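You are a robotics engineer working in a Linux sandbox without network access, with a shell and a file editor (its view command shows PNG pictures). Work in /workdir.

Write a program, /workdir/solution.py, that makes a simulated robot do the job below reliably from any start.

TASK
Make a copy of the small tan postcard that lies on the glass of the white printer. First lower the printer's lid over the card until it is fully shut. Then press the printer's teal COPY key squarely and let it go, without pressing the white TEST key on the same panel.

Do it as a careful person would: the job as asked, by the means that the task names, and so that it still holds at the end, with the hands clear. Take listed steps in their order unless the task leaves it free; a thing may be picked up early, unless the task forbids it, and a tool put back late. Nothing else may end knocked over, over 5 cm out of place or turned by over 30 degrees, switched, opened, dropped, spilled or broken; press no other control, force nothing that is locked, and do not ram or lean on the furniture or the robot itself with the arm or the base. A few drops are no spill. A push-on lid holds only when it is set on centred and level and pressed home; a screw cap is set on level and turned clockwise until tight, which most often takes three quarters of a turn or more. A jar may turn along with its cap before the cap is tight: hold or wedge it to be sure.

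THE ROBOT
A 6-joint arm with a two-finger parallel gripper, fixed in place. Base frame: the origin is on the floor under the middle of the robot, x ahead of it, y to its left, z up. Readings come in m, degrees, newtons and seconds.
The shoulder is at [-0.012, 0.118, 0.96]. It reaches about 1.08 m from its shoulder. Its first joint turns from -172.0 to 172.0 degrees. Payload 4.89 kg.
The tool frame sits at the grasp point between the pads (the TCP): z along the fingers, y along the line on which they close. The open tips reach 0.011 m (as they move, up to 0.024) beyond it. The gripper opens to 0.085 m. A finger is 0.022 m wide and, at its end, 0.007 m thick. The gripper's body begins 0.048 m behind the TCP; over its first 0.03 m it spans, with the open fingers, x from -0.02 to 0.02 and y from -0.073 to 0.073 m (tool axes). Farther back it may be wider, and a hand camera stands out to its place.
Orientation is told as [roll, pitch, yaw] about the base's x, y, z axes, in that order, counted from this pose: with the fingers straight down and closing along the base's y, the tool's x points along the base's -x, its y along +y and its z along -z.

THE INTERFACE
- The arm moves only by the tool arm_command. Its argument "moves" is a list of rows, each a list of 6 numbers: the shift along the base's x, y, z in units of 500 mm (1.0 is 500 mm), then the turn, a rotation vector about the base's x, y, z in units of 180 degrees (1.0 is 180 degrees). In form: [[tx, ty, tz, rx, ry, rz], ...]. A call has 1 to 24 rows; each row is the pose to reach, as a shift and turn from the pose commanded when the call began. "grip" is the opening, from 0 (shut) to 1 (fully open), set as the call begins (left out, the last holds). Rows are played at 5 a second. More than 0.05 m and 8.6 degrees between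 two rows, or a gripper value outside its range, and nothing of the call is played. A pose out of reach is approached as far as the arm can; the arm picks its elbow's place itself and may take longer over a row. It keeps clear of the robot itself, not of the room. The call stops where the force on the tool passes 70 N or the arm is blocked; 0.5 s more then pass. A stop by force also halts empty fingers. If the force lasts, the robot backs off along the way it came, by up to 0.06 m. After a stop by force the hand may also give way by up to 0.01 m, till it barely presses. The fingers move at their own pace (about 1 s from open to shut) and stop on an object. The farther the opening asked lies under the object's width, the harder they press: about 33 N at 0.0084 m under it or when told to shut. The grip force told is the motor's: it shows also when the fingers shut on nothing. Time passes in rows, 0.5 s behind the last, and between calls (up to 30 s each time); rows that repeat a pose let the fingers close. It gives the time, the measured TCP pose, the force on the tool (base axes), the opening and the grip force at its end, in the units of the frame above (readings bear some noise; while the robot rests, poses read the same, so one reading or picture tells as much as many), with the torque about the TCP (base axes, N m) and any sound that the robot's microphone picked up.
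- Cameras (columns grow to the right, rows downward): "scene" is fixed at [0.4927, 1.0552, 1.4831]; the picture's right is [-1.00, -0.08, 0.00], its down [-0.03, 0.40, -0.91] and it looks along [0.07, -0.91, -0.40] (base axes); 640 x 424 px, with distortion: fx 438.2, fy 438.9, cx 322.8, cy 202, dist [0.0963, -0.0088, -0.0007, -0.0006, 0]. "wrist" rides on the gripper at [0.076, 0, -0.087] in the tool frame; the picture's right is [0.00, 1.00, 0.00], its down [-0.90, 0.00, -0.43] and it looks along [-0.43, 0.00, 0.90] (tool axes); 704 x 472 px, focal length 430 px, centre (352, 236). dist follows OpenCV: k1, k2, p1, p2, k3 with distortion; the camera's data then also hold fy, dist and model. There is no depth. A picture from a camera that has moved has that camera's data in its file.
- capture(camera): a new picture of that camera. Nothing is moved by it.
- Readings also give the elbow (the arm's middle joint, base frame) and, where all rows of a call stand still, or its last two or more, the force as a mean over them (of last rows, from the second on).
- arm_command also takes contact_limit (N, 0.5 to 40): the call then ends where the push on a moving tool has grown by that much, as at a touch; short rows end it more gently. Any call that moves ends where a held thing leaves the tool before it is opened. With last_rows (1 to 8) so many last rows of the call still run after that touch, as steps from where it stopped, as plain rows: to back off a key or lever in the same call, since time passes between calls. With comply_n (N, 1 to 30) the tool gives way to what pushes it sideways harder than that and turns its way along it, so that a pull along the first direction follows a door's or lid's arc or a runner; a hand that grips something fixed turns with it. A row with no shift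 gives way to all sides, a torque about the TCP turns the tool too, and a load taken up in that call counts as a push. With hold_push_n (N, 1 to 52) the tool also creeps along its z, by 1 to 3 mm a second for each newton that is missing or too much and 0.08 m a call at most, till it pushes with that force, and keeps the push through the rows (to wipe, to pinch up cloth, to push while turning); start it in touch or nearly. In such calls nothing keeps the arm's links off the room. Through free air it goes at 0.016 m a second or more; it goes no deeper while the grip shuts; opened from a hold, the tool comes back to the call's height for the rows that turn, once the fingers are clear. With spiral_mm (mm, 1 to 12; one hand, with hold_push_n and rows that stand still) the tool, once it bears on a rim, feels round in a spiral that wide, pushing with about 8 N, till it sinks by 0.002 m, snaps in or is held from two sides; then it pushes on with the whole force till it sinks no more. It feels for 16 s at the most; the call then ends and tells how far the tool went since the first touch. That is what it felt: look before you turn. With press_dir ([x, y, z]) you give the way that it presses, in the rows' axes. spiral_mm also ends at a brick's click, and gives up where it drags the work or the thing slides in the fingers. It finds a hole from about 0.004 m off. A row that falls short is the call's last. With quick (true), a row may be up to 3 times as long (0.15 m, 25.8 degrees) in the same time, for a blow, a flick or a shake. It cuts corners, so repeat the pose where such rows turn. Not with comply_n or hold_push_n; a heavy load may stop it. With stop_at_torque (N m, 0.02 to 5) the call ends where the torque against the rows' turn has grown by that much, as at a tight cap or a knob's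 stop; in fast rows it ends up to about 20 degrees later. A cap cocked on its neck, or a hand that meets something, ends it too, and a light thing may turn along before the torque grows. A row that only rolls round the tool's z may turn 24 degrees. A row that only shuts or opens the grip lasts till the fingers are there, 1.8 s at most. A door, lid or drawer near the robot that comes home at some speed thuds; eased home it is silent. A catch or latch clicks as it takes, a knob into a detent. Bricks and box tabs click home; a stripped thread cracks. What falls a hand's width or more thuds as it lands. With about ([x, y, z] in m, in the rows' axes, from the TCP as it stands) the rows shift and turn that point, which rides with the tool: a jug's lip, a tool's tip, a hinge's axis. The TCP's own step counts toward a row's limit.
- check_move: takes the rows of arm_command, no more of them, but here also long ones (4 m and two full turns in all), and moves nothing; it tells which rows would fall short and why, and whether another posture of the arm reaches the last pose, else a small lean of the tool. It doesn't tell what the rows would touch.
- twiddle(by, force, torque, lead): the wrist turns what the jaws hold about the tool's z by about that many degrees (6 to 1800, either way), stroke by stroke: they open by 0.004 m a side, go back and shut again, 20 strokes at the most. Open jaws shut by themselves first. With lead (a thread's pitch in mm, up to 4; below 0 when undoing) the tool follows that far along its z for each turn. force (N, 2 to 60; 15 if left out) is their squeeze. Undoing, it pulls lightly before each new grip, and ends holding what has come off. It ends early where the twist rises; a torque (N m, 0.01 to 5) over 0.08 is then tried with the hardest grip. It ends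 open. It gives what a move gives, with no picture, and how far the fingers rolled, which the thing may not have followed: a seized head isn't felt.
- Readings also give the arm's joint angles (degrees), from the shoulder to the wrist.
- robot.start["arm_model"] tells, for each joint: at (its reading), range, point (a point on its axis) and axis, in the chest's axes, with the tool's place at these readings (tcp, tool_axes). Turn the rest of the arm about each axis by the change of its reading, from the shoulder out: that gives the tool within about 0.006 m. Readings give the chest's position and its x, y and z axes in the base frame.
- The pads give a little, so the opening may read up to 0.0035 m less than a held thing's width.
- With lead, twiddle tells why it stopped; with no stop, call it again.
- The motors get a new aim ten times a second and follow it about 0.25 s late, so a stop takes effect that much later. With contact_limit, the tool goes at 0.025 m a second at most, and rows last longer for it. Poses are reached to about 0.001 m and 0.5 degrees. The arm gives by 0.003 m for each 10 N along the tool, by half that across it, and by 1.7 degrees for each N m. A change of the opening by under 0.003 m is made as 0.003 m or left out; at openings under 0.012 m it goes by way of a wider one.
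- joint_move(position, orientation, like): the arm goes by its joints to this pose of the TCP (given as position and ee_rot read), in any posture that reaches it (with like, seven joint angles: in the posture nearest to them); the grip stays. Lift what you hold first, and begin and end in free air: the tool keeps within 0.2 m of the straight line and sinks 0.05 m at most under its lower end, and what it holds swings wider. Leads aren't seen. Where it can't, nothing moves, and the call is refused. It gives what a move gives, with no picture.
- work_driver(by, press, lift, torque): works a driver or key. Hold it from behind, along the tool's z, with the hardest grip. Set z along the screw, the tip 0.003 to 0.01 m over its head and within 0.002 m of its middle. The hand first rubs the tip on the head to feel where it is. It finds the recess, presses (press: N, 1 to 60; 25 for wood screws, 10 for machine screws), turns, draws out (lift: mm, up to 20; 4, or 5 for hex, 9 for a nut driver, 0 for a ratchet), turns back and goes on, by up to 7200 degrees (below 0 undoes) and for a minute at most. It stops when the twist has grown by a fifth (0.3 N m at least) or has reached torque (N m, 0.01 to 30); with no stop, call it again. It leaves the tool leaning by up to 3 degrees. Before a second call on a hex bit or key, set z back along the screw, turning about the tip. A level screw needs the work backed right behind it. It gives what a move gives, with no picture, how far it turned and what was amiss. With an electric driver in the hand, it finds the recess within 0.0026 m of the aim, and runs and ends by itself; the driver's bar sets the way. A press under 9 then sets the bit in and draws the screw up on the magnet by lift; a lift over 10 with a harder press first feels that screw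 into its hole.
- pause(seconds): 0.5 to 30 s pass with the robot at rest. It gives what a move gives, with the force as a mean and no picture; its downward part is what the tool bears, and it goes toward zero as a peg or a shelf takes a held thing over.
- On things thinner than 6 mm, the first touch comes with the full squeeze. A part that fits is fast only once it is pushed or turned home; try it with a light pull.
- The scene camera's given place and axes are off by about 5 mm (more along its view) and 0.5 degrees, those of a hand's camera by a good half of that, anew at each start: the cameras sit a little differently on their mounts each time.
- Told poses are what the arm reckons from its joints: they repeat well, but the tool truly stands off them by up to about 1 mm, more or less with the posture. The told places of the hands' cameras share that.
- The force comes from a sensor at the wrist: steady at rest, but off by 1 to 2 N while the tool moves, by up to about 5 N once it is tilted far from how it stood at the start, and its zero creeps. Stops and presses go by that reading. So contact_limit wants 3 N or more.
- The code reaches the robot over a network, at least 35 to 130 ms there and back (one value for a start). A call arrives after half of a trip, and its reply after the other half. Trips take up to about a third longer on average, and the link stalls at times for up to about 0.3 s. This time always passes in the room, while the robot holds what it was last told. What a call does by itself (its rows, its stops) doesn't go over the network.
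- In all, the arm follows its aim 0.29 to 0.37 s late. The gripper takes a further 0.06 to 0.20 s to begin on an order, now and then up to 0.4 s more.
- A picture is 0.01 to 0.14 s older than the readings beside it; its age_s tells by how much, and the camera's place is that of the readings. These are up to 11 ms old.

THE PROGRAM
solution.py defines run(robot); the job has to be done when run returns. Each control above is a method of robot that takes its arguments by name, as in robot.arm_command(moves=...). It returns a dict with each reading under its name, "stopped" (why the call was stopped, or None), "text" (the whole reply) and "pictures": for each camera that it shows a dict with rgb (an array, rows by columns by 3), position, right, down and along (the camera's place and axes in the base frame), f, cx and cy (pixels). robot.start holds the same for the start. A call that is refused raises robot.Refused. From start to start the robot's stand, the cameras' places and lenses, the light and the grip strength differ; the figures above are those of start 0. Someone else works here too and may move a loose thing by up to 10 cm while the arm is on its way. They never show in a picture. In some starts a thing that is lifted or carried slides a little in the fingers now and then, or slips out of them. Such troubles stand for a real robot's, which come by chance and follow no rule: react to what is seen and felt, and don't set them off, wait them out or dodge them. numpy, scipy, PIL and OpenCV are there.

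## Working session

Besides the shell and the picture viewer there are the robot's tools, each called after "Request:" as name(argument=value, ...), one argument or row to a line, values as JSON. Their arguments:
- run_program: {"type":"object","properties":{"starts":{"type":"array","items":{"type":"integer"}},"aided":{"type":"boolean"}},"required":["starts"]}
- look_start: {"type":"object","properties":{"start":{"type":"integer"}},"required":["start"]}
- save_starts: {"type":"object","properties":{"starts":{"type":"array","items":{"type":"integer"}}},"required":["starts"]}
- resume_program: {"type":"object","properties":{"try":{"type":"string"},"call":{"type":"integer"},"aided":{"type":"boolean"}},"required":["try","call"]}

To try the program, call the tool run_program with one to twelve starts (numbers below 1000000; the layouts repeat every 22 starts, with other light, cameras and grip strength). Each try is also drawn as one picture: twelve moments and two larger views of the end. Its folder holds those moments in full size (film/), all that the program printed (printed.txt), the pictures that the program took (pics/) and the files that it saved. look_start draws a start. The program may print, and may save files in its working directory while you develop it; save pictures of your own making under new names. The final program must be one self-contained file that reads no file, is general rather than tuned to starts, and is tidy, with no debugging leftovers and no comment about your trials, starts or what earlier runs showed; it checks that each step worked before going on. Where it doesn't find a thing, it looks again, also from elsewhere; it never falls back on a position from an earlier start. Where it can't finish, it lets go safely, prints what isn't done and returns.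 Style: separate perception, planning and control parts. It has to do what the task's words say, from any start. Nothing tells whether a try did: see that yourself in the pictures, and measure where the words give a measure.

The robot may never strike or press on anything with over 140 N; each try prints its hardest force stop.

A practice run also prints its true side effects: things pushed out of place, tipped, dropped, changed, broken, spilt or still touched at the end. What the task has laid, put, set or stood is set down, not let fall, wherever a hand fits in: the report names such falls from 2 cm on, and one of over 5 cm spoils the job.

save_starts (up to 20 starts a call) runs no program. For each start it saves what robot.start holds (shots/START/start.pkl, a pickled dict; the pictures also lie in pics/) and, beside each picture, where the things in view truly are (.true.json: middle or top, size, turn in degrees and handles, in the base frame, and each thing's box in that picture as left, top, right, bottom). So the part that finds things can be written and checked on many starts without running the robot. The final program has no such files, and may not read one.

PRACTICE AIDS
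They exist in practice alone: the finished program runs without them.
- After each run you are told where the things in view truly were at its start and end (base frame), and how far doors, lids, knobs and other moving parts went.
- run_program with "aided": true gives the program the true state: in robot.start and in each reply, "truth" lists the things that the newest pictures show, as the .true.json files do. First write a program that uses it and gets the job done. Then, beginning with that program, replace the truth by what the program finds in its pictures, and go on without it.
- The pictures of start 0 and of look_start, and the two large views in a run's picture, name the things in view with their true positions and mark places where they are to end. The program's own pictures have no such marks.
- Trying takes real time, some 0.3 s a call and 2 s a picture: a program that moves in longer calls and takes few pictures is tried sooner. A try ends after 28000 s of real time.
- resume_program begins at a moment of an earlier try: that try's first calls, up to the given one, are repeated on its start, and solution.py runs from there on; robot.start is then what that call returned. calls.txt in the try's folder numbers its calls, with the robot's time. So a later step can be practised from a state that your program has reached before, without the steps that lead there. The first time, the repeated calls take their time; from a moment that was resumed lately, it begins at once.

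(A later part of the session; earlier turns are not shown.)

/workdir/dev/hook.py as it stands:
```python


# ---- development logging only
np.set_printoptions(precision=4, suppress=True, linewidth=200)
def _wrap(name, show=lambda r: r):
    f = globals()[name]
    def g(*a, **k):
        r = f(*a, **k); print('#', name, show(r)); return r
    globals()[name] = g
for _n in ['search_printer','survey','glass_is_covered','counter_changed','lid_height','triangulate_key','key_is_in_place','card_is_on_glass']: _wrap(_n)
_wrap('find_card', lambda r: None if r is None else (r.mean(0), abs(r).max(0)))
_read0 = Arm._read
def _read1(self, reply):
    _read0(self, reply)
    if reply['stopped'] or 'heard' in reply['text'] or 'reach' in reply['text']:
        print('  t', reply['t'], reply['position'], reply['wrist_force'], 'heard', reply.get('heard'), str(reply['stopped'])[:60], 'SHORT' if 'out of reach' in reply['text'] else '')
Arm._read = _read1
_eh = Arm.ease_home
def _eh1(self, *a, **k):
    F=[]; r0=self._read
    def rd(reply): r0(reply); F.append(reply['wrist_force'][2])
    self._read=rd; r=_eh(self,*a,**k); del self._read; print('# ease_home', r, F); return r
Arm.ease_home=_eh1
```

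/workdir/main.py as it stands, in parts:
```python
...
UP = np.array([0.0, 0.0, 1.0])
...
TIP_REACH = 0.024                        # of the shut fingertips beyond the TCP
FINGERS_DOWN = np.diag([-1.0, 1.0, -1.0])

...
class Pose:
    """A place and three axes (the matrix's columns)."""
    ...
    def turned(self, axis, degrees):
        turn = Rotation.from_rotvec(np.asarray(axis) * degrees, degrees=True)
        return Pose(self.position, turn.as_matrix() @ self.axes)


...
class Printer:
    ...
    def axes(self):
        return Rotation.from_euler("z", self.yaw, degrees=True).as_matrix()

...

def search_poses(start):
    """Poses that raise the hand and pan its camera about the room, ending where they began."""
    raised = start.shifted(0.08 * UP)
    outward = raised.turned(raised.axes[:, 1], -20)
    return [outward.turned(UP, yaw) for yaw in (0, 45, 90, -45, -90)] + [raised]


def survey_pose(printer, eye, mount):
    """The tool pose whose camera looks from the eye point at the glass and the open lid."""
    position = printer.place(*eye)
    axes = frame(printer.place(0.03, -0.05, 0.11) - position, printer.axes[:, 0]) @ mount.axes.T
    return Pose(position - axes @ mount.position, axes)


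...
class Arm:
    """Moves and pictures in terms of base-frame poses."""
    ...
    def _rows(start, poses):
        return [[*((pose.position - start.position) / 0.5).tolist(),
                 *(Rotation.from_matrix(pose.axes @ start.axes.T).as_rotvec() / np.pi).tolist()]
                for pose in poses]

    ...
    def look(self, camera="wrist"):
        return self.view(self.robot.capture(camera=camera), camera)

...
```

Request:
run_program(
  starts=[0,1,2],
)

```text
start 0: the program ran to its end; ended at 11 s after 16 calls; force stops 0; side effects: none; picture: runs/019_start0/film.png
truly, at the start (base frame, m): printer lid middle [0.808, 0.171, 1.005], turned to 85.0 degrees (shut 0.0, open 85.0); printer copy key middle [0.806, 0.46, 0.868], slid to -0.0 (shut 0.0, open 0.002); printer test page key middle [0.834, 0.432, 0.868], slid to -0.0 (shut 0.0, open 0.002)
truly, at the end (base frame, m): printer lid middle [0.808, 0.171, 1.005], turned to 85.0 degrees (shut 0.0, open 85.0); printer copy key middle [0.806, 0.46, 0.868], slid to -0.0 (shut 0.0, open 0.002); printer test page key middle [0.834, 0.432, 0.868], slid to -0.0 (shut 0.0, open 0.002)
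truly, parts that move: printer lid turns from 0 (shut) to 85 (open) degrees: 85 at the start, 85 to 85 on the way, 85 at the end; printer copy key slides from 0 (shut) to 2 (open) mm: -0 at the start, -0 to -0 on the way, -0 at the end; printer test page key slides from 0 (shut) to 2 (open) mm: -0 at the start, -0 to -0 on the way, -0 at the end
# sight 1 [0.7328 0.2437 0.8565]
# sight 2 [0.7301 0.2493 0.8667]
# sight 3 [0.7303 0.2462 0.865 ]
# sight 4 [0.7328 0.2438 0.8565]
# sight 5 None
# sight 6 [0.7328 0.2438 0.8565]
# sight 7 [0.7303 0.2486 0.8662]
# sight 8 [0.7328 0.2438 0.8565]
Stopped: the printer was not found. Not done: shut the lid, press COPY.

start 1: the program ran to its end; ended at 153 s after 102 calls; force stops 0; side effects: none; picture: runs/019_start1/film.png
truly, at the start (base frame, m): printer lid middle [0.773, 0.136, 1.005], turned to 85.0 degrees (shut 0.0, open 85.0); printer copy key middle [0.771, 0.425, 0.868], slid to -0.0 (shut 0.0, open 0.002); printer test page key middle [0.799, 0.396, 0.868], slid to -0.0 (shut 0.0, open 0.002)
truly, at the end (base frame, m): printer lid middle [0.689, 0.22, 0.875], turned to -0.0 degrees (shut 0.0, open 85.0); printer copy key middle [0.771, 0.425, 0.868], slid to -0.0 (shut 0.0, open 0.002); printer test page key middle [0.799, 0.396, 0.868], slid to -0.0 (shut 0.0, open 0.002); printer middle [0.74, 0.215, 0.835], turned -135.0 degrees; printer ink door middle [0.75, 0.439, 0.795], turned to 0.1 degrees (shut 0.0, open 70.0); printer paper stack middle [0.857, 0.098, 0.886], turned -135.0 degrees; phone charging pad cord middle [0.996, 0.198, 0.955]; phone charging pad plug middle [0.972, 0.113, 1.166], turned -135.0 degrees
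truly, parts that move: printer lid turns from 0 (shut) to 85 (open) degrees: 85 at the start, -0 to 85 on the way, -0 at the end; printer copy key slides from 0 (shut) to 2 (open) mm: -0 at the start, -0 to 2.5 on the way, -0 at the end; printer test page key slides from 0 (shut) to 2 (open) mm: -0 at the start, -0 to -0 on the way, -0 at the end; printer ink door turns from 0 (shut) to 70 (open) degrees: 0 at the start, 0 to 0.1 on the way, 0.1 at the end; upper filing drawer slides from 0 (shut) to 317 (open) mm: 0 at the start, 0 to 0 on the way, 0 at the end
# sight 1 [0.696  0.2058 0.8627]
# sight 2 [0.698  0.2184 0.8627]
# sight 3 [0.6978 0.218  0.8598]
# sight 4 [0.696  0.2057 0.8626]
# sight 5 [0.6966 0.2156 0.8604]
# sight 6 [0.696  0.2057 0.8626]
# sight 7 None
# sight 8 [0.696  0.2058 0.8627]
# sight 9 [0.6992 0.2196 0.8596]
# sight 10 [0.6961 0.2057 0.8626]
# sight 11 None
# sight 12 [0.696  0.2057 0.8627]
# sight 13 [0.6984 0.2183 0.861 ]
# search_printer Printer(centre=array([0.6984, 0.2183, 0.861 ]), yaw=np.float64(44.93631506710188), size=array([0.2906, 0.2145]))
# sight 14 [0.6945 0.2185 0.8634]
# sight 15 [0.6936 0.2195 0.8642]
# sight 16 [0.6956 0.2181 0.862 ]
# triangulate_key [0.7735 0.4301 0.8648]
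# survey (Printer(centre=array([0.6939, 0.2193, 0.8649]), yaw=np.float64(44.9425408484243), size=array([0.2895, 0.2135])), Lid(angle=76.5, length=0.2735440982800361), array([0.7735, 0.4301, 0.8648]))
# key_is_in_place True
# find_card (array([-0.0008,  0.0007]), array([0.0398, 0.0522]))
# card_is_on_glass True
  t 38.2 [0.738, 0.1754, 1.1444] [0.0, 0.7, 0.3] heard None stopped in row 4: the force on the tool changed by as much a 
# sight 17 [0.6947 0.2183 0.8632]
# sight 18 [0.6937 0.2194 0.8643]
# triangulate_key [0.7705 0.4297 0.8696]
# survey (Printer(centre=array([0.6936, 0.2193, 0.8651]), yaw=np.float64(44.92923593551885), size=array([0.29 , 0.214])), Lid(angle=85.0, length=0.26795735109131547), array([0.7705, 0.4297, 0.8696]))
# key_is_in_place True
# find_card (array([0.   , 0.001]), array([0.039, 0.053]))
# card_is_on_glass True
# glass_is_covered True
  t 103.8 [0.6117, 0.3002, 0.9047] [-1.8, -0.4, 4.9] heard click None 
# ease_home True [0.1, -0.2, -0.1, 0.4, 0.0, -0.1, 0.2, 0.3, 3.3, 4.2, 6.2, 8.3, 10.4, 12.1, 14.0, 4.9, 12.9]
  t 111.1 [0.7263, 0.1872, 0.9045] [-0.1, 0.2, 0.6] heard None stopped in row 13: the force on the tool changed by as much  
# lid_height 0.8805
  t 116.2 [0.6118, 0.3015, 0.9047] [0.3, 0.5, 0.5] heard None stopped in row 13: the force on the tool changed by as much  
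# lid_height 0.8806999999999999
# triangulate_key [0.7704 0.4263 0.8664]
  t 142.6 [0.7709, 0.4258, 0.8918] [0.1, 0.1, 2.6] heard click None 
# ease_home True [0.1, 0.4, 0.3, 0.3, 0.2, 1.3, 2.6, 8.1]
# counter_changed True
Done: the lid is shut over the card and COPY was pressed once.

start 2: the program ran to its end; ended at 155 s after 102 calls; force stops 0; side effects: none; picture: runs/019_start2/film.png
truly, at the start (base frame, m): printer lid middle [0.808, 0.1, 1.005], turned to 85.0 degrees (shut 0.0, open 85.0); printer copy key middle [0.806, 0.389, 0.868], slid to -0.0 (shut 0.0, open 0.002); printer test page key middle [0.834, 0.361, 0.868], slid to -0.0 (shut 0.0, open 0.002)
truly, at the end (base frame, m): printer lid middle [0.724, 0.185, 0.875], turned to -0.0 degrees (shut 0.0, open 85.0); printer copy key middle [0.806, 0.389, 0.868], slid to -0.0 (shut 0.0, open 0.002); printer test page key middle [0.834, 0.361, 0.868], slid to -0.0 (shut 0.0, open 0.002); printer middle [0.776, 0.179, 0.835], turned -135.0 degrees; printer ink door middle [0.785, 0.403, 0.795], turned to 0.1 degrees (shut 0.0, open 70.0); printer paper stack middle [0.893, 0.062, 0.886], turned -135.0 degrees; phone charging pad cord middle [1.031, 0.163, 0.955]; phone charging pad plug middle [1.007, 0.078, 1.166], turned -135.0 degrees
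truly, parts that move: printer lid turns from 0 (shut) to 85 (open) degrees: 85 at the start, -0 to 85 on the way, -0 at the end; printer copy key slides from 0 (shut) to 2 (open) mm: -0 at the start, -0 to 2.5 on the way, -0 at the end; printer test page key slides from 0 (shut) to 2 (open) mm: -0 at the start, -0 to -0 on the way, -0 at the end; printer ink door turns from 0 (shut) to 70 (open) degrees: 0 at the start, 0 to 0.1 on the way, 0.1 at the end; upper filing drawer slides from 0 (shut) to 317 (open) mm: 0 at the start, 0 to 0 on the way, 0 at the end
# sight 1 [0.7404 0.1724 0.8412]
# sight 2 None
# sight 3 [0.7362 0.1831 0.8569]
# sight 4 [0.7404 0.1724 0.8411]
# sight 5 [0.7341 0.1845 0.8573]
# sight 6 [0.7405 0.1724 0.8411]
# sight 7 None
# sight 8 [0.7405 0.1724 0.8411]
# sight 9 [0.736  0.1805 0.8564]
# sight 10 [0.7404 0.1724 0.8411]
# sight 11 None
# sight 12 [0.7405 0.1723 0.8411]
# sight 13 [0.7344 0.1829 0.8559]
# search_printer Printer(centre=array([0.7344, 0.1829, 0.8559]), yaw=np.float64(45.05995728211193), size=array([0.2904, 0.2147]))
# sight 14 [0.7324 0.1793 0.859 ]
# sight 15 [0.7328 0.1832 0.8591]
# sight 16 [0.7336 0.1804 0.8581]
# triangulate_key [0.8055 0.3913 0.8684]
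# survey (Printer(centre=array([0.7294, 0.1831, 0.8655]), yaw=np.float64(45.053804923964016), size=array([0.2865, 0.2114])), Lid(angle=78.5, length=0.263446212728914), array([0.8055, 0.3913, 0.8684]))
# key_is_in_place True
# find_card (array([0.0012, 0.0023]), array([0.0387, 0.0523]))
# card_is_on_glass True
  t 36.4 [0.7784, 0.1345, 1.1527] [-0.2, 0.8, 1.2] heard None stopped in row 3: the force on the tool changed by as much a 
# sight 17 [0.7324 0.1793 0.8587]
# sight 18 [0.7328 0.1832 0.8591]
# triangulate_key [0.8054 0.3914 0.8684]
# survey (Printer(centre=array([0.7292, 0.1832, 0.8659]), yaw=np.float64(45.05976571040766), size=array([0.2863, 0.2115])), Lid(angle=84.0, length=0.2674614921687073), array([0.8054, 0.3914, 0.8684]))
# key_is_in_place True
# find_card (array([0.0013, 0.0018]), array([0.0388, 0.0523]))
# card_is_on_glass True
# glass_is_covered True
  t 103.3 [0.6477, 0.2639, 0.905] [-1.6, 0.4, 3.6] heard click None 
# ease_home True [0.3, 0.6, 0.2, 0.4, 0.4, 0.9, 0.5, 0.8, 2.0, 4.7, 6.2, 8.4, 10.6, 12.4, 13.7, 3.6, 12.6]
  t 110.8 [0.7611, 0.1511, 0.9049] [0.0, -0.6, 0.6] heard None stopped in row 13: the force on the tool changed by as much  
# lid_height 0.8809
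  t 116.0 [0.647, 0.2657, 0.9049] [0.3, 0.0, 0.5] heard None stopped in row 13: the force on the tool changed by as much  
# lid_height 0.8809
# triangulate_key [0.8052 0.3914 0.8689]
  t 144.8 [0.8049, 0.3918, 0.892] [0.0, 0.1, 4.2] heard click None 
# ease_home True [-0.1, -0.5, -0.6, 0.2, 0.4, 2.5, 3.4, 4.2, 9.7]
# counter_changed True
Done: the lid is shut over the card and COPY was pressed once.
```

```bash
cd /workdir && cat runs/019_start0/calls.txt; cat > dev/fault2.py <<'EOF'

_reach = Arm.reaches
def _reach1(self, *poses):
    print(self.reply['joint angles'] if 'joint angles' in self.reply else '', self.robot.check_move(moves=self._rows(self.pose, poses))["text"])
    return _reach(self, *poses)
Arm.reaches = _reach1
def sight_printer(view): return None
EOF
cat main.py dev/fault2.py > solution.py
```

```text
1 0.3 s check_move
2 0.4 s check_move
3 2.7 s arm_command
4 2.7 s capture
5 3.0 s capture
6 3.1 s check_move
7 5.2 s arm_command
8 5.3 s capture
9 5.4 s capture
10 5.6 s check_move
11 5.7 s check_move
12 5.7 s check_move
13 9.2 s arm_command
14 9.3 s capture
15 9.6 s capture
16 10.9 s arm_command
```

Request:
run_program(
  starts=[0],
)

```text
start 0: the program ran to its end; ended at 11 s after 22 calls; force stops 0; side effects: none; picture: runs/020_start0/film.png
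truly, at the start (base frame, m): printer lid middle [0.808, 0.171, 1.005], turned to 85.0 degrees (shut 0.0, open 85.0); printer copy key middle [0.806, 0.46, 0.868], slid to -0.0 (shut 0.0, open 0.002); printer test page key middle [0.834, 0.432, 0.868], slid to -0.0 (shut 0.0, open 0.002)
truly, at the end (base frame, m): printer lid middle [0.808, 0.171, 1.005], turned to 85.0 degrees (shut 0.0, open 85.0); printer copy key middle [0.806, 0.46, 0.868], slid to -0.0 (shut 0.0, open 0.002); printer test page key middle [0.834, 0.432, 0.868], slid to -0.0 (shut 0.0, open 0.002)
truly, parts that move: printer lid turns from 0 (shut) to 85 (open) degrees: 85 at the start, 85 to 85 on the way, 85 at the end; printer copy key slides from 0 (shut) to 2 (open) mm: -0 at the start, -0 to -0 on the way, -0 at the end; printer test page key slides from 0 (shut) to 2 (open) mm: -0 at the start, -0 to -0 on the way, -0 at the end
[31.5, -17.5, 0.0, 81.0, 63.6, 90.1, 31.4] would fall short: row 1 (row 1: the arm would meet the robot's body; short by 0.016 m and 4.0 degrees; no clear posture reaches the last pose from here; it does with the tool turned by [-14.0, 0.0, -5.0] degrees about the base axes)
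[31.5, -17.5, 0.0, 81.0, 63.6, 90.1, 31.4] every row is in reach
[26.7, -25.2, 0.0, 79.5, 73.5, 83.8, -17.5] every row is in reach
[16.3, -21.5, 0.0, 73.7, 58.0, 70.8, -73.0] would fall short: row 1 (row 1: the arm would meet the robot's body; short by 0.0 m and 73.0 degrees; another posture of the arm reaches the last pose)
[16.3, -21.5, 0.0, 73.7, 58.0, 70.8, -73.0] would fall short: row 1 (row 1: joint 6 at its end (1 is at the shoulder); short by 0.001 m and 64.0 degrees; another posture of the arm reaches the last pose)
[16.3, -21.5, 0.0, 73.7, 58.0, 70.8, -73.0] every row is in reach
Stopped: the printer was not found. Not done: shut the lid, press COPY.
```

View /workdir/runs/019_start1/film.png

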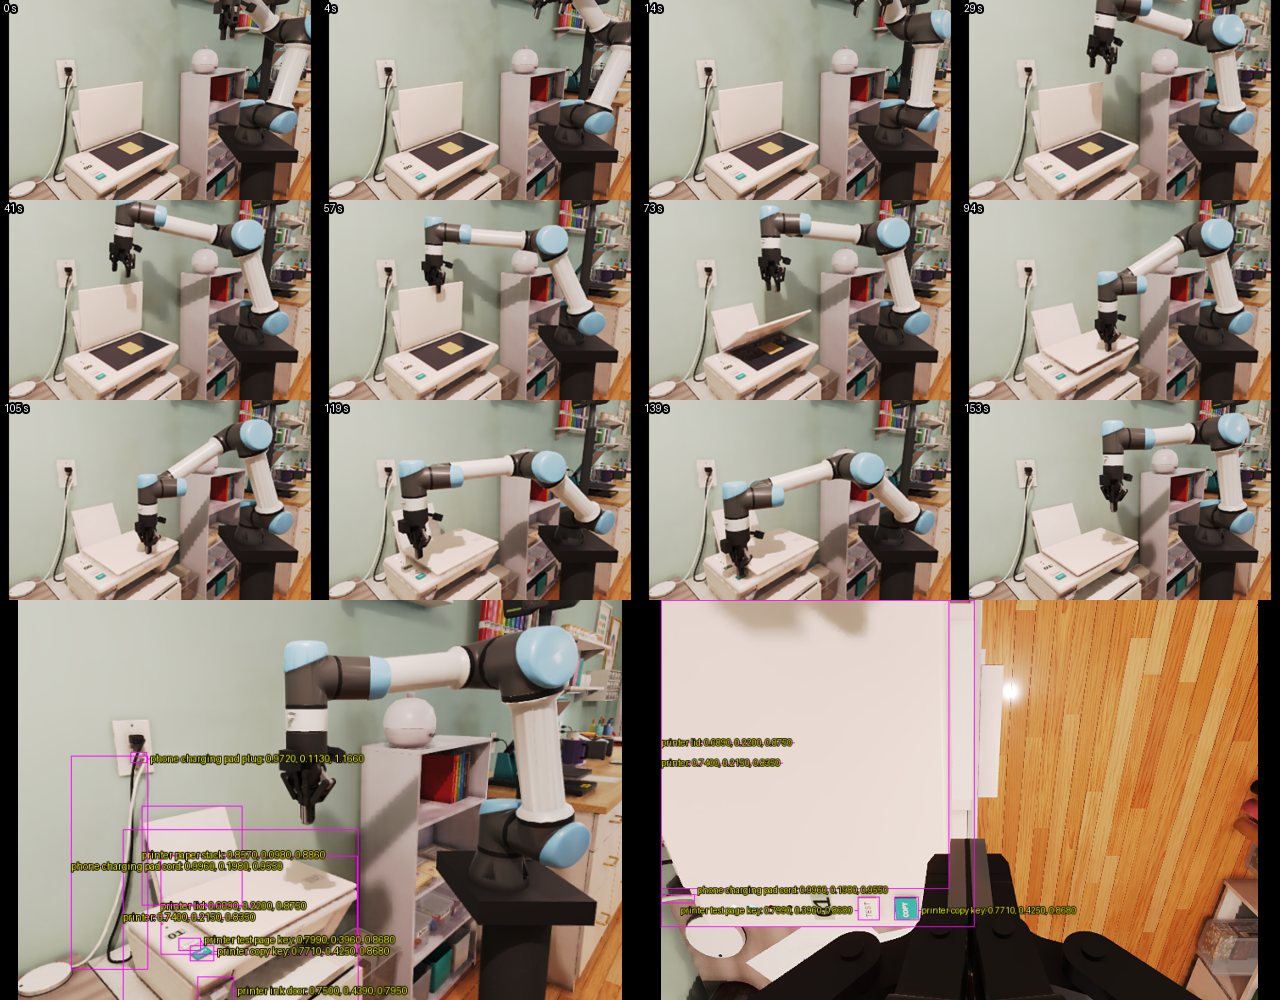

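```bash
cd /workdir && cat > dev/t6.py <<'EOF'
import pickle,glob,numpy as np
np.set_printoptions(precision=3,suppress=True,linewidth=200)
R=[]
for d in sorted(glob.glob('/workdir/shots/*'),key=lambda x:int(x.split('/')[-1])):
    s=pickle.load(open(d+'/start.pkl','rb'))
    R.append([int(d.split('/')[-1]),*s['position'],*s['ee_rot'],*s['joint angles'],*s['pictures']['scene']['position']])
R=np.array(R)
print(s.keys())
print(R.min(0)); print(R.max(0)); print(R[:24])
for k in range(1,14): print(k, R[R[:,k].argsort()[[0,1,-2,-1]],0])
print(s['arm_model'])
EOF
python3 dev/t6.py
```

```text
dict_keys(['stopped', 'text', 't', 'position', 'ee_rot', 'wrist_force', 'torque', 'width', 'finger_force', 'joint angles', 'elbow', 'chest position', 'chest axes', 'pictures', 'arm_model'])
[  0.      0.139  -0.176   1.297  -0.2    -0.2    -0.2   -52.4   -20.4     0.     64.8    51.6    89.7   -52.4    -0.376   0.549   1.269]
[119.      0.456   0.362   1.373   0.3     0.2     0.5    56.4    -7.6     0.     82.8    65.8    90.1    56.4     1.302   1.39    1.614]
[[  0.      0.266   0.283   1.298   0.     -0.1     0.1    31.5   -17.5     0.     81.     63.6    90.1    31.4     0.493   1.055   1.483]
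 [  1.      0.301   0.245   1.341   0.      0.      0.1    22.4   -15.4     0.     72.4    57.     90.     22.4     0.58    1.064   1.291]
 [  2.      0.31    0.233   1.298   0.      0.      0.     19.8   -18.6     0.     81.7    63.2    90.     19.8     0.362   0.956   1.438]
 [  3.      0.386  -0.039   1.298  -0.1     0.      0.1   -30.9   -20.3     0.     82.7    62.4    90.    -30.9    -0.147   0.608   1.384]
 [  4.      0.371   0.114   1.357   0.      0.1     0.     -3.8   -15.6     0.     69.7    54.     90.     -3.7     0.033   0.712   1.48 ]
 [  5.      0.246   0.361   1.335   0.      0.      0.     43.5    -7.6     0.     67.6    60.     90.     43.5    -0.006   0.873   1.316]
 [  6.      0.221   0.318   1.365   0.1     0.     -0.2    41.    -11.8     0.     65.7    54.     90.     41.3     0.066   0.955   1.431]
 [  7.      0.364   0.135   1.298  -0.1     0.     -0.2     0.2   -19.7     0.     82.3    62.6    90.1     0.3    -0.376   0.679   1.583]
 [  8.      0.37    0.118   1.298   0.      0.      0.     -2.9   -19.9     0.     82.5    62.6    90.     -3.      1.149   0.832   1.307]
 [  9.      0.384   0.057   1.298   0.      0.      0.1   -14.2   -20.3     0.     82.7    62.5    89.9   -14.2     0.734   1.011   1.482]
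 [ 10.      0.388  -0.016   1.298  -0.1     0.      0.    -26.8   -20.3     0.     82.8    62.5    90.    -26.7    -0.057   0.733   1.319]
 [ 11.      0.446  -0.142   1.298   0.      0.      0.1   -39.2    -9.3     0.     75.1    65.8    90.    -39.2    -0.092   1.123   1.4  ]
 [ 12.      0.376  -0.096   1.357   0.1     0.      0.1   -41.    -15.7     0.     69.7    54.     90.    -41.      0.092   0.918   1.332]
 [ 13.      0.301   0.244   1.324   0.     -0.1     0.     22.3   -16.7     0.     76.1    59.5    90.     22.3     0.749   1.052   1.294]
 [ 14.      0.382   0.066   1.338   0.      0.      0.1   -12.4   -17.4     0.     74.2    56.8    90.    -12.5     1.147   0.762   1.478]
 [ 15.      0.329   0.207   1.368   0.      0.      0.1    14.2   -13.7     0.     66.5    52.8    90.     14.2     0.121   0.803   1.47 ]
 [ 16.      0.329   0.206   1.298   0.1     0.      0.     14.1   -18.9     0.     81.9    63.     89.9    14.1     0.072   0.785   1.33 ]
 [ 17.      0.388   0.004   1.298   0.      0.      0.    -23.5   -20.4     0.     82.8    62.4    90.    -23.5     1.01    1.294   1.417]
 [ 18.      0.405  -0.176   1.356   0.1     0.      0.    -47.4    -8.5     0.     64.8    56.3    90.    -47.4     0.258   0.951   1.278]
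 [ 19.      0.315   0.226   1.348   0.     -0.1     0.     18.4   -15.2     0.     71.     55.9    90.     18.4     1.067   0.914   1.302]
 [ 20.      0.306   0.238   1.298   0.      0.1     0.1    21.    -18.5     0.     81.7    63.2    90.     20.9     1.072   0.9     1.345]
 [ 21.      0.351   0.165   1.343   0.1     0.1     0.      5.8   -16.3     0.     72.5    56.2    89.9     5.8     0.85    0.971   1.364]
 [ 22.      0.263   0.286   1.299   0.     -0.1     0.1    32.2   -17.5     0.     80.9    63.6    90.     32.1    -0.037   0.724   1.471]
 [ 23.      0.358   0.148   1.298  -0.1    -0.1     0.1     2.7   -19.7     0.     82.4    62.8    90.1     2.7     0.623   1.018   1.386]]
1 [ 97.  81.  11. 107.]
2 [18. 60.  5. 97.]
3 [ 80.  72.  58. 105.]
4 [71.  3. 42. 89.]
5 [ 71.   0. 110. 115.]
6 [  6.   7.  90. 115.]
7 [ 60. 102.  81.  97.]
8 [17. 53. 18.  5.]
9 [  0.   1. 118. 119.]
10 [18.  6. 10. 17.]
11 [105.  58.  11. 107.]
12 [ 89.  42. 101. 102.]
13 [60. 59. 81. 97.]
{'at': [-0.76, -19.82, 0.0, 82.42, 62.63, 90.01, -0.82], 'range': [[-170.0, 170.0], [-95.0, 112.0], [0.0, 0.0], [2.0, 164.0], [-66.0, 273.0], [-170.0, 170.0], [-175.0, 175.0]], 'point': [[0.06, 0.0, 0.0], [0.0618, 0.138, 0.0], [0.0618, 0.138, 0.0], [-0.084, 0.0089, 0.3998], [0.264, 0.0043, 0.5802], [0.2657, 0.1313, 0.5802], [0.3657, 0.1299, 0.4803]], 'axis': [[0.0, 0.0, 1.0], [0.0133, 0.9999, 0.0], [0.0, 0.0, 0.0], [0.0133, 0.9999, 0.0], [-0.0133, -0.9999, 0.0], [-0.9999, 0.0133, -0.0006], [0.0006, -0.0002, -1.0]], 'slides': [False, False, False, False, False, False, False], 'tcp': [0.3658, 0.1299, 0.3382], 'tool_axes': [[-1.0, -0.0009, -0.0006], [-0.0009, 1.0, -0.0002], [0.0006, -0.0002, -1.0]]}
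```

```bash
cd /workdir && python3 - <<'EOF'
s=open('main.py').read()
old=s[s.index('def search_poses(start):'):s.index('def survey_pose(')]
new='''def search_poses(start):
    """Poses that raise the hand and swing its camera about the wrist, ending upright again."""
    wrist = start.position - WRIST_DEPTH * start.axes[:, 2] + 0.08 * UP
    outward = start.turned(start.axes[:, 1], -20)
    looks = [outward.turned(UP, yaw) for yaw in (0, 45, 90, -45, -90)] + [start]
    return [Pose(wrist + WRIST_DEPTH * look.axes[:, 2], look.axes) for look in looks]


'''
s=s.replace(old,new)
s=s.replace('''FINGERS_DOWN = np''','''WRIST_DEPTH = 0.24                       # of the wrist's joints behind the TCP
FINGERS_DOWN = np''',1)
open('main.py','w').write(s)
EOF
cat > dev/fault3.py <<'EOF'

# ---- development only: injected faults
_seen = []
_sp = sight_printer
_poses = search_poses
_blind = [True]
def search_poses(start):
    poses = _poses(start)
    for i, p in enumerate(poses):
        _blind[0] = i < len(poses) - 1
        yield p
def sight_printer(view):
    r = _sp(view)
    print('# sight', _blind[0], None if r is None else r.printer.centre)
    return None if _blind[0] else r
# the first key press stops short of the key
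_calls = [0]
_eh2 = Arm.ease_home
def _eh3(self, limit, depth):
    _calls[0] += 1
    return _eh2(self, limit, 0.003 if _calls[0] in (1, 3) else depth)
Arm.ease_home = _eh3
EOF
cat main.py dev/hook.py dev/fault3.py > solution.py
```

```text
(no output)
```

Request:
run_program(
  starts=[0,97,60],
)

```text
start 0: the program ran to its end; ended at 169 s after 102 calls; force stops 0; side effects: none; picture: runs/021_start0/film.png
truly, at the start (base frame, m): printer lid middle [0.808, 0.171, 1.005], turned to 85.0 degrees (shut 0.0, open 85.0); printer copy key middle [0.806, 0.46, 0.868], slid to -0.0 (shut 0.0, open 0.002); printer test page key middle [0.834, 0.432, 0.868], slid to -0.0 (shut 0.0, open 0.002)
truly, at the end (base frame, m): printer lid middle [0.724, 0.256, 0.875], turned to -0.0 degrees (shut 0.0, open 85.0); printer copy key middle [0.806, 0.46, 0.868], slid to -0.0 (shut 0.0, open 0.002); printer test page key middle [0.834, 0.432, 0.868], slid to -0.0 (shut 0.0, open 0.002); printer middle [0.776, 0.25, 0.835], turned -135.0 degrees; printer ink door middle [0.785, 0.474, 0.795], turned to 0.1 degrees (shut 0.0, open 70.0); printer paper stack middle [0.893, 0.133, 0.887], turned -135.0 degrees; phone charging pad cord middle [1.031, 0.233, 0.955]
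truly, parts that move: printer lid turns from 0 (shut) to 85 (open) degrees: 85 at the start, -0 to 85 on the way, -0 at the end; printer copy key slides from 0 (shut) to 2 (open) mm: -0 at the start, -0 to 2.5 on the way, -0 at the end; printer test page key slides from 0 (shut) to 2 (open) mm: -0 at the start, -0 to -0 on the way, -0 at the end; printer ink door turns from 0 (shut) to 70 (open) degrees: 0 at the start, 0 to 0.1 on the way, 0.1 at the end; upper filing drawer slides from 0 (shut) to 317 (open) mm: 0 at the start, 0 to 0 on the way, 0 at the end
# sight True [0.7328 0.2437 0.8565]
# sight True [0.7301 0.2493 0.8667]
# sight True [0.7284 0.2489 0.8641]
# sight True [0.7328 0.2438 0.8565]
# sight True [0.7335 0.2464 0.862 ]
# sight True [0.7328 0.2438 0.8565]
# sight True None
# sight True [0.7328 0.2438 0.8565]
# sight True None
# sight True [0.7328 0.2438 0.8565]
# sight True None
# sight True [0.7328 0.2438 0.8565]
# sight False [0.73   0.2491 0.8663]
# search_printer Printer(centre=array([0.73  , 0.2491, 0.8663]), yaw=np.float64(44.9878490040656), size=array([0.2901, 0.215 ]))
# sight False [0.7256 0.2524 0.8654]
# sight False [0.7253 0.2513 0.8649]
# triangulate_key [0.805  0.4634 0.8645]
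# survey (Printer(centre=array([0.7264, 0.2513, 0.8632]), yaw=np.float64(44.94256473864172), size=array([0.2917, 0.2156])), Lid(angle=84.0, length=0.2716297934147974), array([0.805 , 0.4634, 0.8645]))
# key_is_in_place True
# find_card (array([ 0.0017, -0.0023]), array([0.0402, 0.0538]))
# card_is_on_glass True
# glass_is_covered True
# ease_home False [0.5, 0.3]
  t 70.8 [0.7582, 0.2194, 0.909] [-0.2, -0.2, 0.6] heard None stopped in row 10: the force on the tool changed by as much  
# lid_height 0.885
  t 74.6 [0.6423, 0.3357, 0.9153] [0.1, 0.8, 0.5] heard None stopped in row 7: the force on the tool changed by as much a 
# lid_height 0.8913
  t 82.6 [0.6421, 0.3346, 0.9057] [0.1, -0.2, -0.1] heard click None 
# ease_home True [2.8, 4.8, 6.6, 8.2, 10.1, -0.1, 7.1]
  t 91.4 [0.7584, 0.2189, 0.9051] [0.8, -0.1, 1.1] heard None stopped in row 11: the force on the tool changed by as much  
# lid_height 0.8811
  t 96.1 [0.6424, 0.3354, 0.905] [-0.3, -0.7, -0.2] heard None stopped in row 11: the force on the tool changed by as much  
# lid_height 0.881
# triangulate_key [0.8055 0.4605 0.8656]
# ease_home False [0.0, 0.0]
# counter_changed False
# counter_changed False
# counter_changed False
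# counter_changed False
# triangulate_key [0.8053 0.4606 0.8656]
  t 159.2 [0.8051, 0.4608, 0.8918] [-0.7, 0.0, 4.1] heard click None 
# ease_home True [0.6, 0.6, 1.0, 0.3, 0.7, 2.1, 3.3, 4.1, 9.7]
# counter_changed True
Done: the lid is shut over the card and COPY was pressed once.

start 97: the program ran to its end; ended at 167 s after 103 calls; force stops 0; side effects: none; picture: runs/021_start97/film.png
truly, at the start (base frame, m): printer lid middle [0.808, 0.171, 1.005], turned to 85.0 degrees (shut 0.0, open 85.0); printer copy key middle [0.806, 0.46, 0.868], slid to -0.0 (shut 0.0, open 0.002); printer test page key middle [0.834, 0.432, 0.868], slid to -0.0 (shut 0.0, open 0.002)
truly, at the end (base frame, m): printer lid middle [0.724, 0.256, 0.875], turned to -0.0 degrees (shut 0.0, open 85.0); printer copy key middle [0.806, 0.46, 0.868], slid to -0.0 (shut 0.0, open 0.002); printer test page key middle [0.834, 0.432, 0.868], slid to -0.0 (shut 0.0, open 0.002); printer middle [0.776, 0.25, 0.835], turned -135.0 degrees; printer ink door middle [0.785, 0.474, 0.795], turned to 0.1 degrees (shut 0.0, open 70.0); printer paper stack middle [0.893, 0.133, 0.886], turned -135.0 degrees
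truly, parts that move: printer lid turns from 0 (shut) to 85 (open) degrees: 85 at the start, -0 to 85 on the way, -0 at the end; printer copy key slides from 0 (shut) to 2 (open) mm: -0 at the start, -0 to 2.5 on the way, -0 at the end; printer test page key slides from 0 (shut) to 2 (open) mm: -0 at the start, -0 to -0 on the way, -0 at the end; printer ink door turns from 0 (shut) to 70 (open) degrees: 0 at the start, 0 to 0.1 on the way, 0.1 at the end; upper filing drawer slides from 0 (shut) to 317 (open) mm: 0 at the start, 0 to 0 on the way, 0 at the end
# sight True [0.7357 0.2459 0.8584]
# sight True None
# sight True [0.7282 0.2527 0.8591]
# sight True [0.7357 0.2459 0.8584]
# sight True None
# sight True [0.7357 0.2458 0.8584]
# sight True None
# sight True [0.7357 0.2458 0.8583]
# sight True [0.7326 0.2548 0.859 ]
# sight True [0.7357 0.2459 0.8584]
# sight True None
# sight True [0.7357 0.2459 0.8584]
# sight False [0.7291 0.2514 0.861 ]
# search_printer Printer(centre=array([0.7291, 0.2514, 0.861 ]), yaw=np.float64(44.96715719107796), size=array([0.2903, 0.2148]))
# sight False [0.7271 0.2557 0.8618]
# sight False [0.7261 0.2572 0.8633]
# triangulate_key [0.8028 0.4668 0.8685]
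# survey (Printer(centre=array([0.7257, 0.2571, 0.8645]), yaw=np.float64(44.85042778044561), size=array([0.2897, 0.2136])), Lid(angle=85.0, length=0.26761271529333464), array([0.8028, 0.4668, 0.8685]))
# key_is_in_place True
# find_card (array([-0.0018, -0.0003]), array([0.0398, 0.0508]))
# card_is_on_glass True
# glass_is_covered True
# ease_home False [0.2, 0.4]
  t 67.2 [0.758, 0.2251, 0.9086] [0.0, 0.9, 0.4] heard None stopped in row 10: the force on the tool changed by as much  
# lid_height 0.8845999999999999
  t 71.2 [0.6442, 0.3392, 0.915] [0.2, 0.5, 0.9] heard None stopped in row 8: the force on the tool changed by as much a 
# lid_height 0.891
  t 81.8 [0.6437, 0.3394, 0.9046] [-0.8, 0.2, 4.8] heard click None 
# ease_home True [2.2, 5.6, 6.1, 8.3, 10.4, 12.5, 14.7, 4.8, 12.8]
  t 89.1 [0.7577, 0.2246, 0.9046] [0.0, 0.2, 0.8] heard None stopped in row 12: the force on the tool changed by as much  
# lid_height 0.8805999999999999
  t 94.1 [0.6442, 0.3395, 0.9046] [0.6, 0.3, 0.5] heard None stopped in row 12: the force on the tool changed by as much  
# lid_height 0.8805999999999999
# triangulate_key [0.8044 0.4619 0.8635]
# ease_home False [-0.1, -0.3]
# counter_changed False
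# counter_changed False
# counter_changed False
# counter_changed False
# triangulate_key [0.8044 0.4619 0.8636]
  t 157.3 [0.8042, 0.4618, 0.8914] [-0.2, 0.6, 3.2] heard click None 
# ease_home True [-0.4, -0.5, -0.1, -0.3, -0.2, 1.4, 2.3, 3.2, 8.8]
# counter_changed True
Done: the lid is shut over the card and COPY was pressed once.

start 60: the program ran to its end; ended at 174 s after 103 calls; force stops 0; side effects: none; picture: runs/021_start60/film.png
truly, at the start (base frame, m): printer lid middle [0.808, 0.1, 1.005], turned to 85.0 degrees (shut 0.0, open 85.0); printer copy key middle [0.806, 0.389, 0.868], slid to -0.0 (shut 0.0, open 0.002); printer test page key middle [0.834, 0.361, 0.868], slid to -0.0 (shut 0.0, open 0.002); diffuser dome middle [0.257, -0.464, 1.257], turned -135.0 degrees; scent diffuser middle [0.257, -0.464, 1.161], turned -135.0 degrees
truly, at the end (base frame, m): printer lid middle [0.724, 0.185, 0.875], turned to -0.0 degrees (shut 0.0, open 85.0); printer copy key middle [0.806, 0.389, 0.868], slid to -0.0 (shut 0.0, open 0.002); printer test page key middle [0.834, 0.361, 0.868], slid to -0.0 (shut 0.0, open 0.002); printer middle [0.776, 0.179, 0.835], turned -135.0 degrees; printer ink door middle [0.785, 0.403, 0.795], turned to 0.1 degrees (shut 0.0, open 70.0); printer paper stack middle [0.893, 0.062, 0.887], turned -135.0 degrees; phone charging pad cord middle [1.031, 0.163, 0.955]; phone charging pad plug middle [1.007, 0.078, 1.166], turned -135.0 degrees
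truly, parts that move: printer lid turns from 0 (shut) to 85 (open) degrees: 85 at the start, -0 to 85 on the way, -0 at the end; printer copy key slides from 0 (shut) to 2 (open) mm: -0 at the start, -0 to 2.5 on the way, -0 at the end; printer test page key slides from 0 (shut) to 2 (open) mm: -0 at the start, -0 to -0 on the way, -0 at the end; scent diffuser power switch slides from 0 (shut) to 12 (open) mm: 0 at the start, 0 to 0 on the way, 0 at the end; printer ink door turns from 0 (shut) to 70 (open) degrees: 0 at the start, 0 to 0.1 on the way, 0.1 at the end; upper filing drawer slides from 0 (shut) to 317 (open) mm: 0 at the start, 0 to 0 on the way, 0 at the end
# sight True [0.7337 0.1705 0.8629]
# sight True None
# sight True [0.7349 0.1883 0.8566]
# sight True [0.7337 0.1705 0.8629]
# sight True [0.7342 0.1908 0.8534]
# sight True [0.7337 0.1705 0.8629]
# sight True [0.7313 0.1904 0.8523]
# sight True [0.7337 0.1705 0.8629]
# sight True None
# sight True [0.7337 0.1705 0.8629]
# sight True None
# sight True [0.7337 0.1705 0.8629]
# sight False None
# sight False [0.7337 0.1705 0.8629]
# search_printer Printer(centre=array([0.7337, 0.1705, 0.8629]), yaw=np.float64(45.626046473940335), size=array([0.2903, 0.2148]))
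# sight False [0.7336 0.1762 0.8575]
# sight False [0.7337 0.1806 0.8569]
# triangulate_key [0.8066 0.3887 0.8675]
# survey (Printer(centre=array([0.7295, 0.1805, 0.8655]), yaw=np.float64(44.95893613707875), size=array([0.2857, 0.2106])), Lid(angle=85.0, length=0.2646144666664114), array([0.8066, 0.3887, 0.8675]))
# key_is_in_place True
# find_card (array([0.0026, 0.0027]), array([0.0411, 0.0537]))
# card_is_on_glass True
# glass_is_covered True
# ease_home False [0.4, 0.0]
  t 70.7 [0.7606, 0.1495, 0.9087] [-0.1, -0.1, 0.2] heard None stopped in row 11: the force on the tool changed by as much  
# lid_height 0.8846999999999999
  t 76.7 [0.6485, 0.2616, 0.9137] [0.3, 0.3, 0.4] heard None stopped in row 9: the force on the tool changed by as much a 
# lid_height 0.8896999999999999
  t 84.9 [0.6489, 0.2619, 0.9042] [0.2, 0.1, 0.2] heard click None 
# ease_home True [2.0, 4.7, 5.9, 7.4, 9.3, 0.2, 6.8]
  t 94.2 [0.7615, 0.1481, 0.9042] [0.6, -0.5, 0.3] heard None stopped in row 14: the force on the tool changed by as much  
# lid_height 0.8802
  t 99.2 [0.6486, 0.2616, 0.9043] [0.4, -0.2, 0.4] heard None stopped in row 13: the force on the tool changed by as much  
# lid_height 0.8803
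# triangulate_key [0.8052 0.3891 0.8707]
# ease_home False [0.1, 0.2]
# counter_changed False
# counter_changed False
# counter_changed False
# counter_changed False
# triangulate_key [0.8053 0.3893 0.8714]
  t 164.2 [0.8047, 0.3891, 0.8913] [-0.3, -0.5, 4.1] heard click None 
# ease_home True [0.3, 0.4, 0.2, -0.1, -0.3, 1.3, 3.2, 4.1, 9.9]
# counter_changed True
Done: the lid is shut over the card and COPY was pressed once.
```

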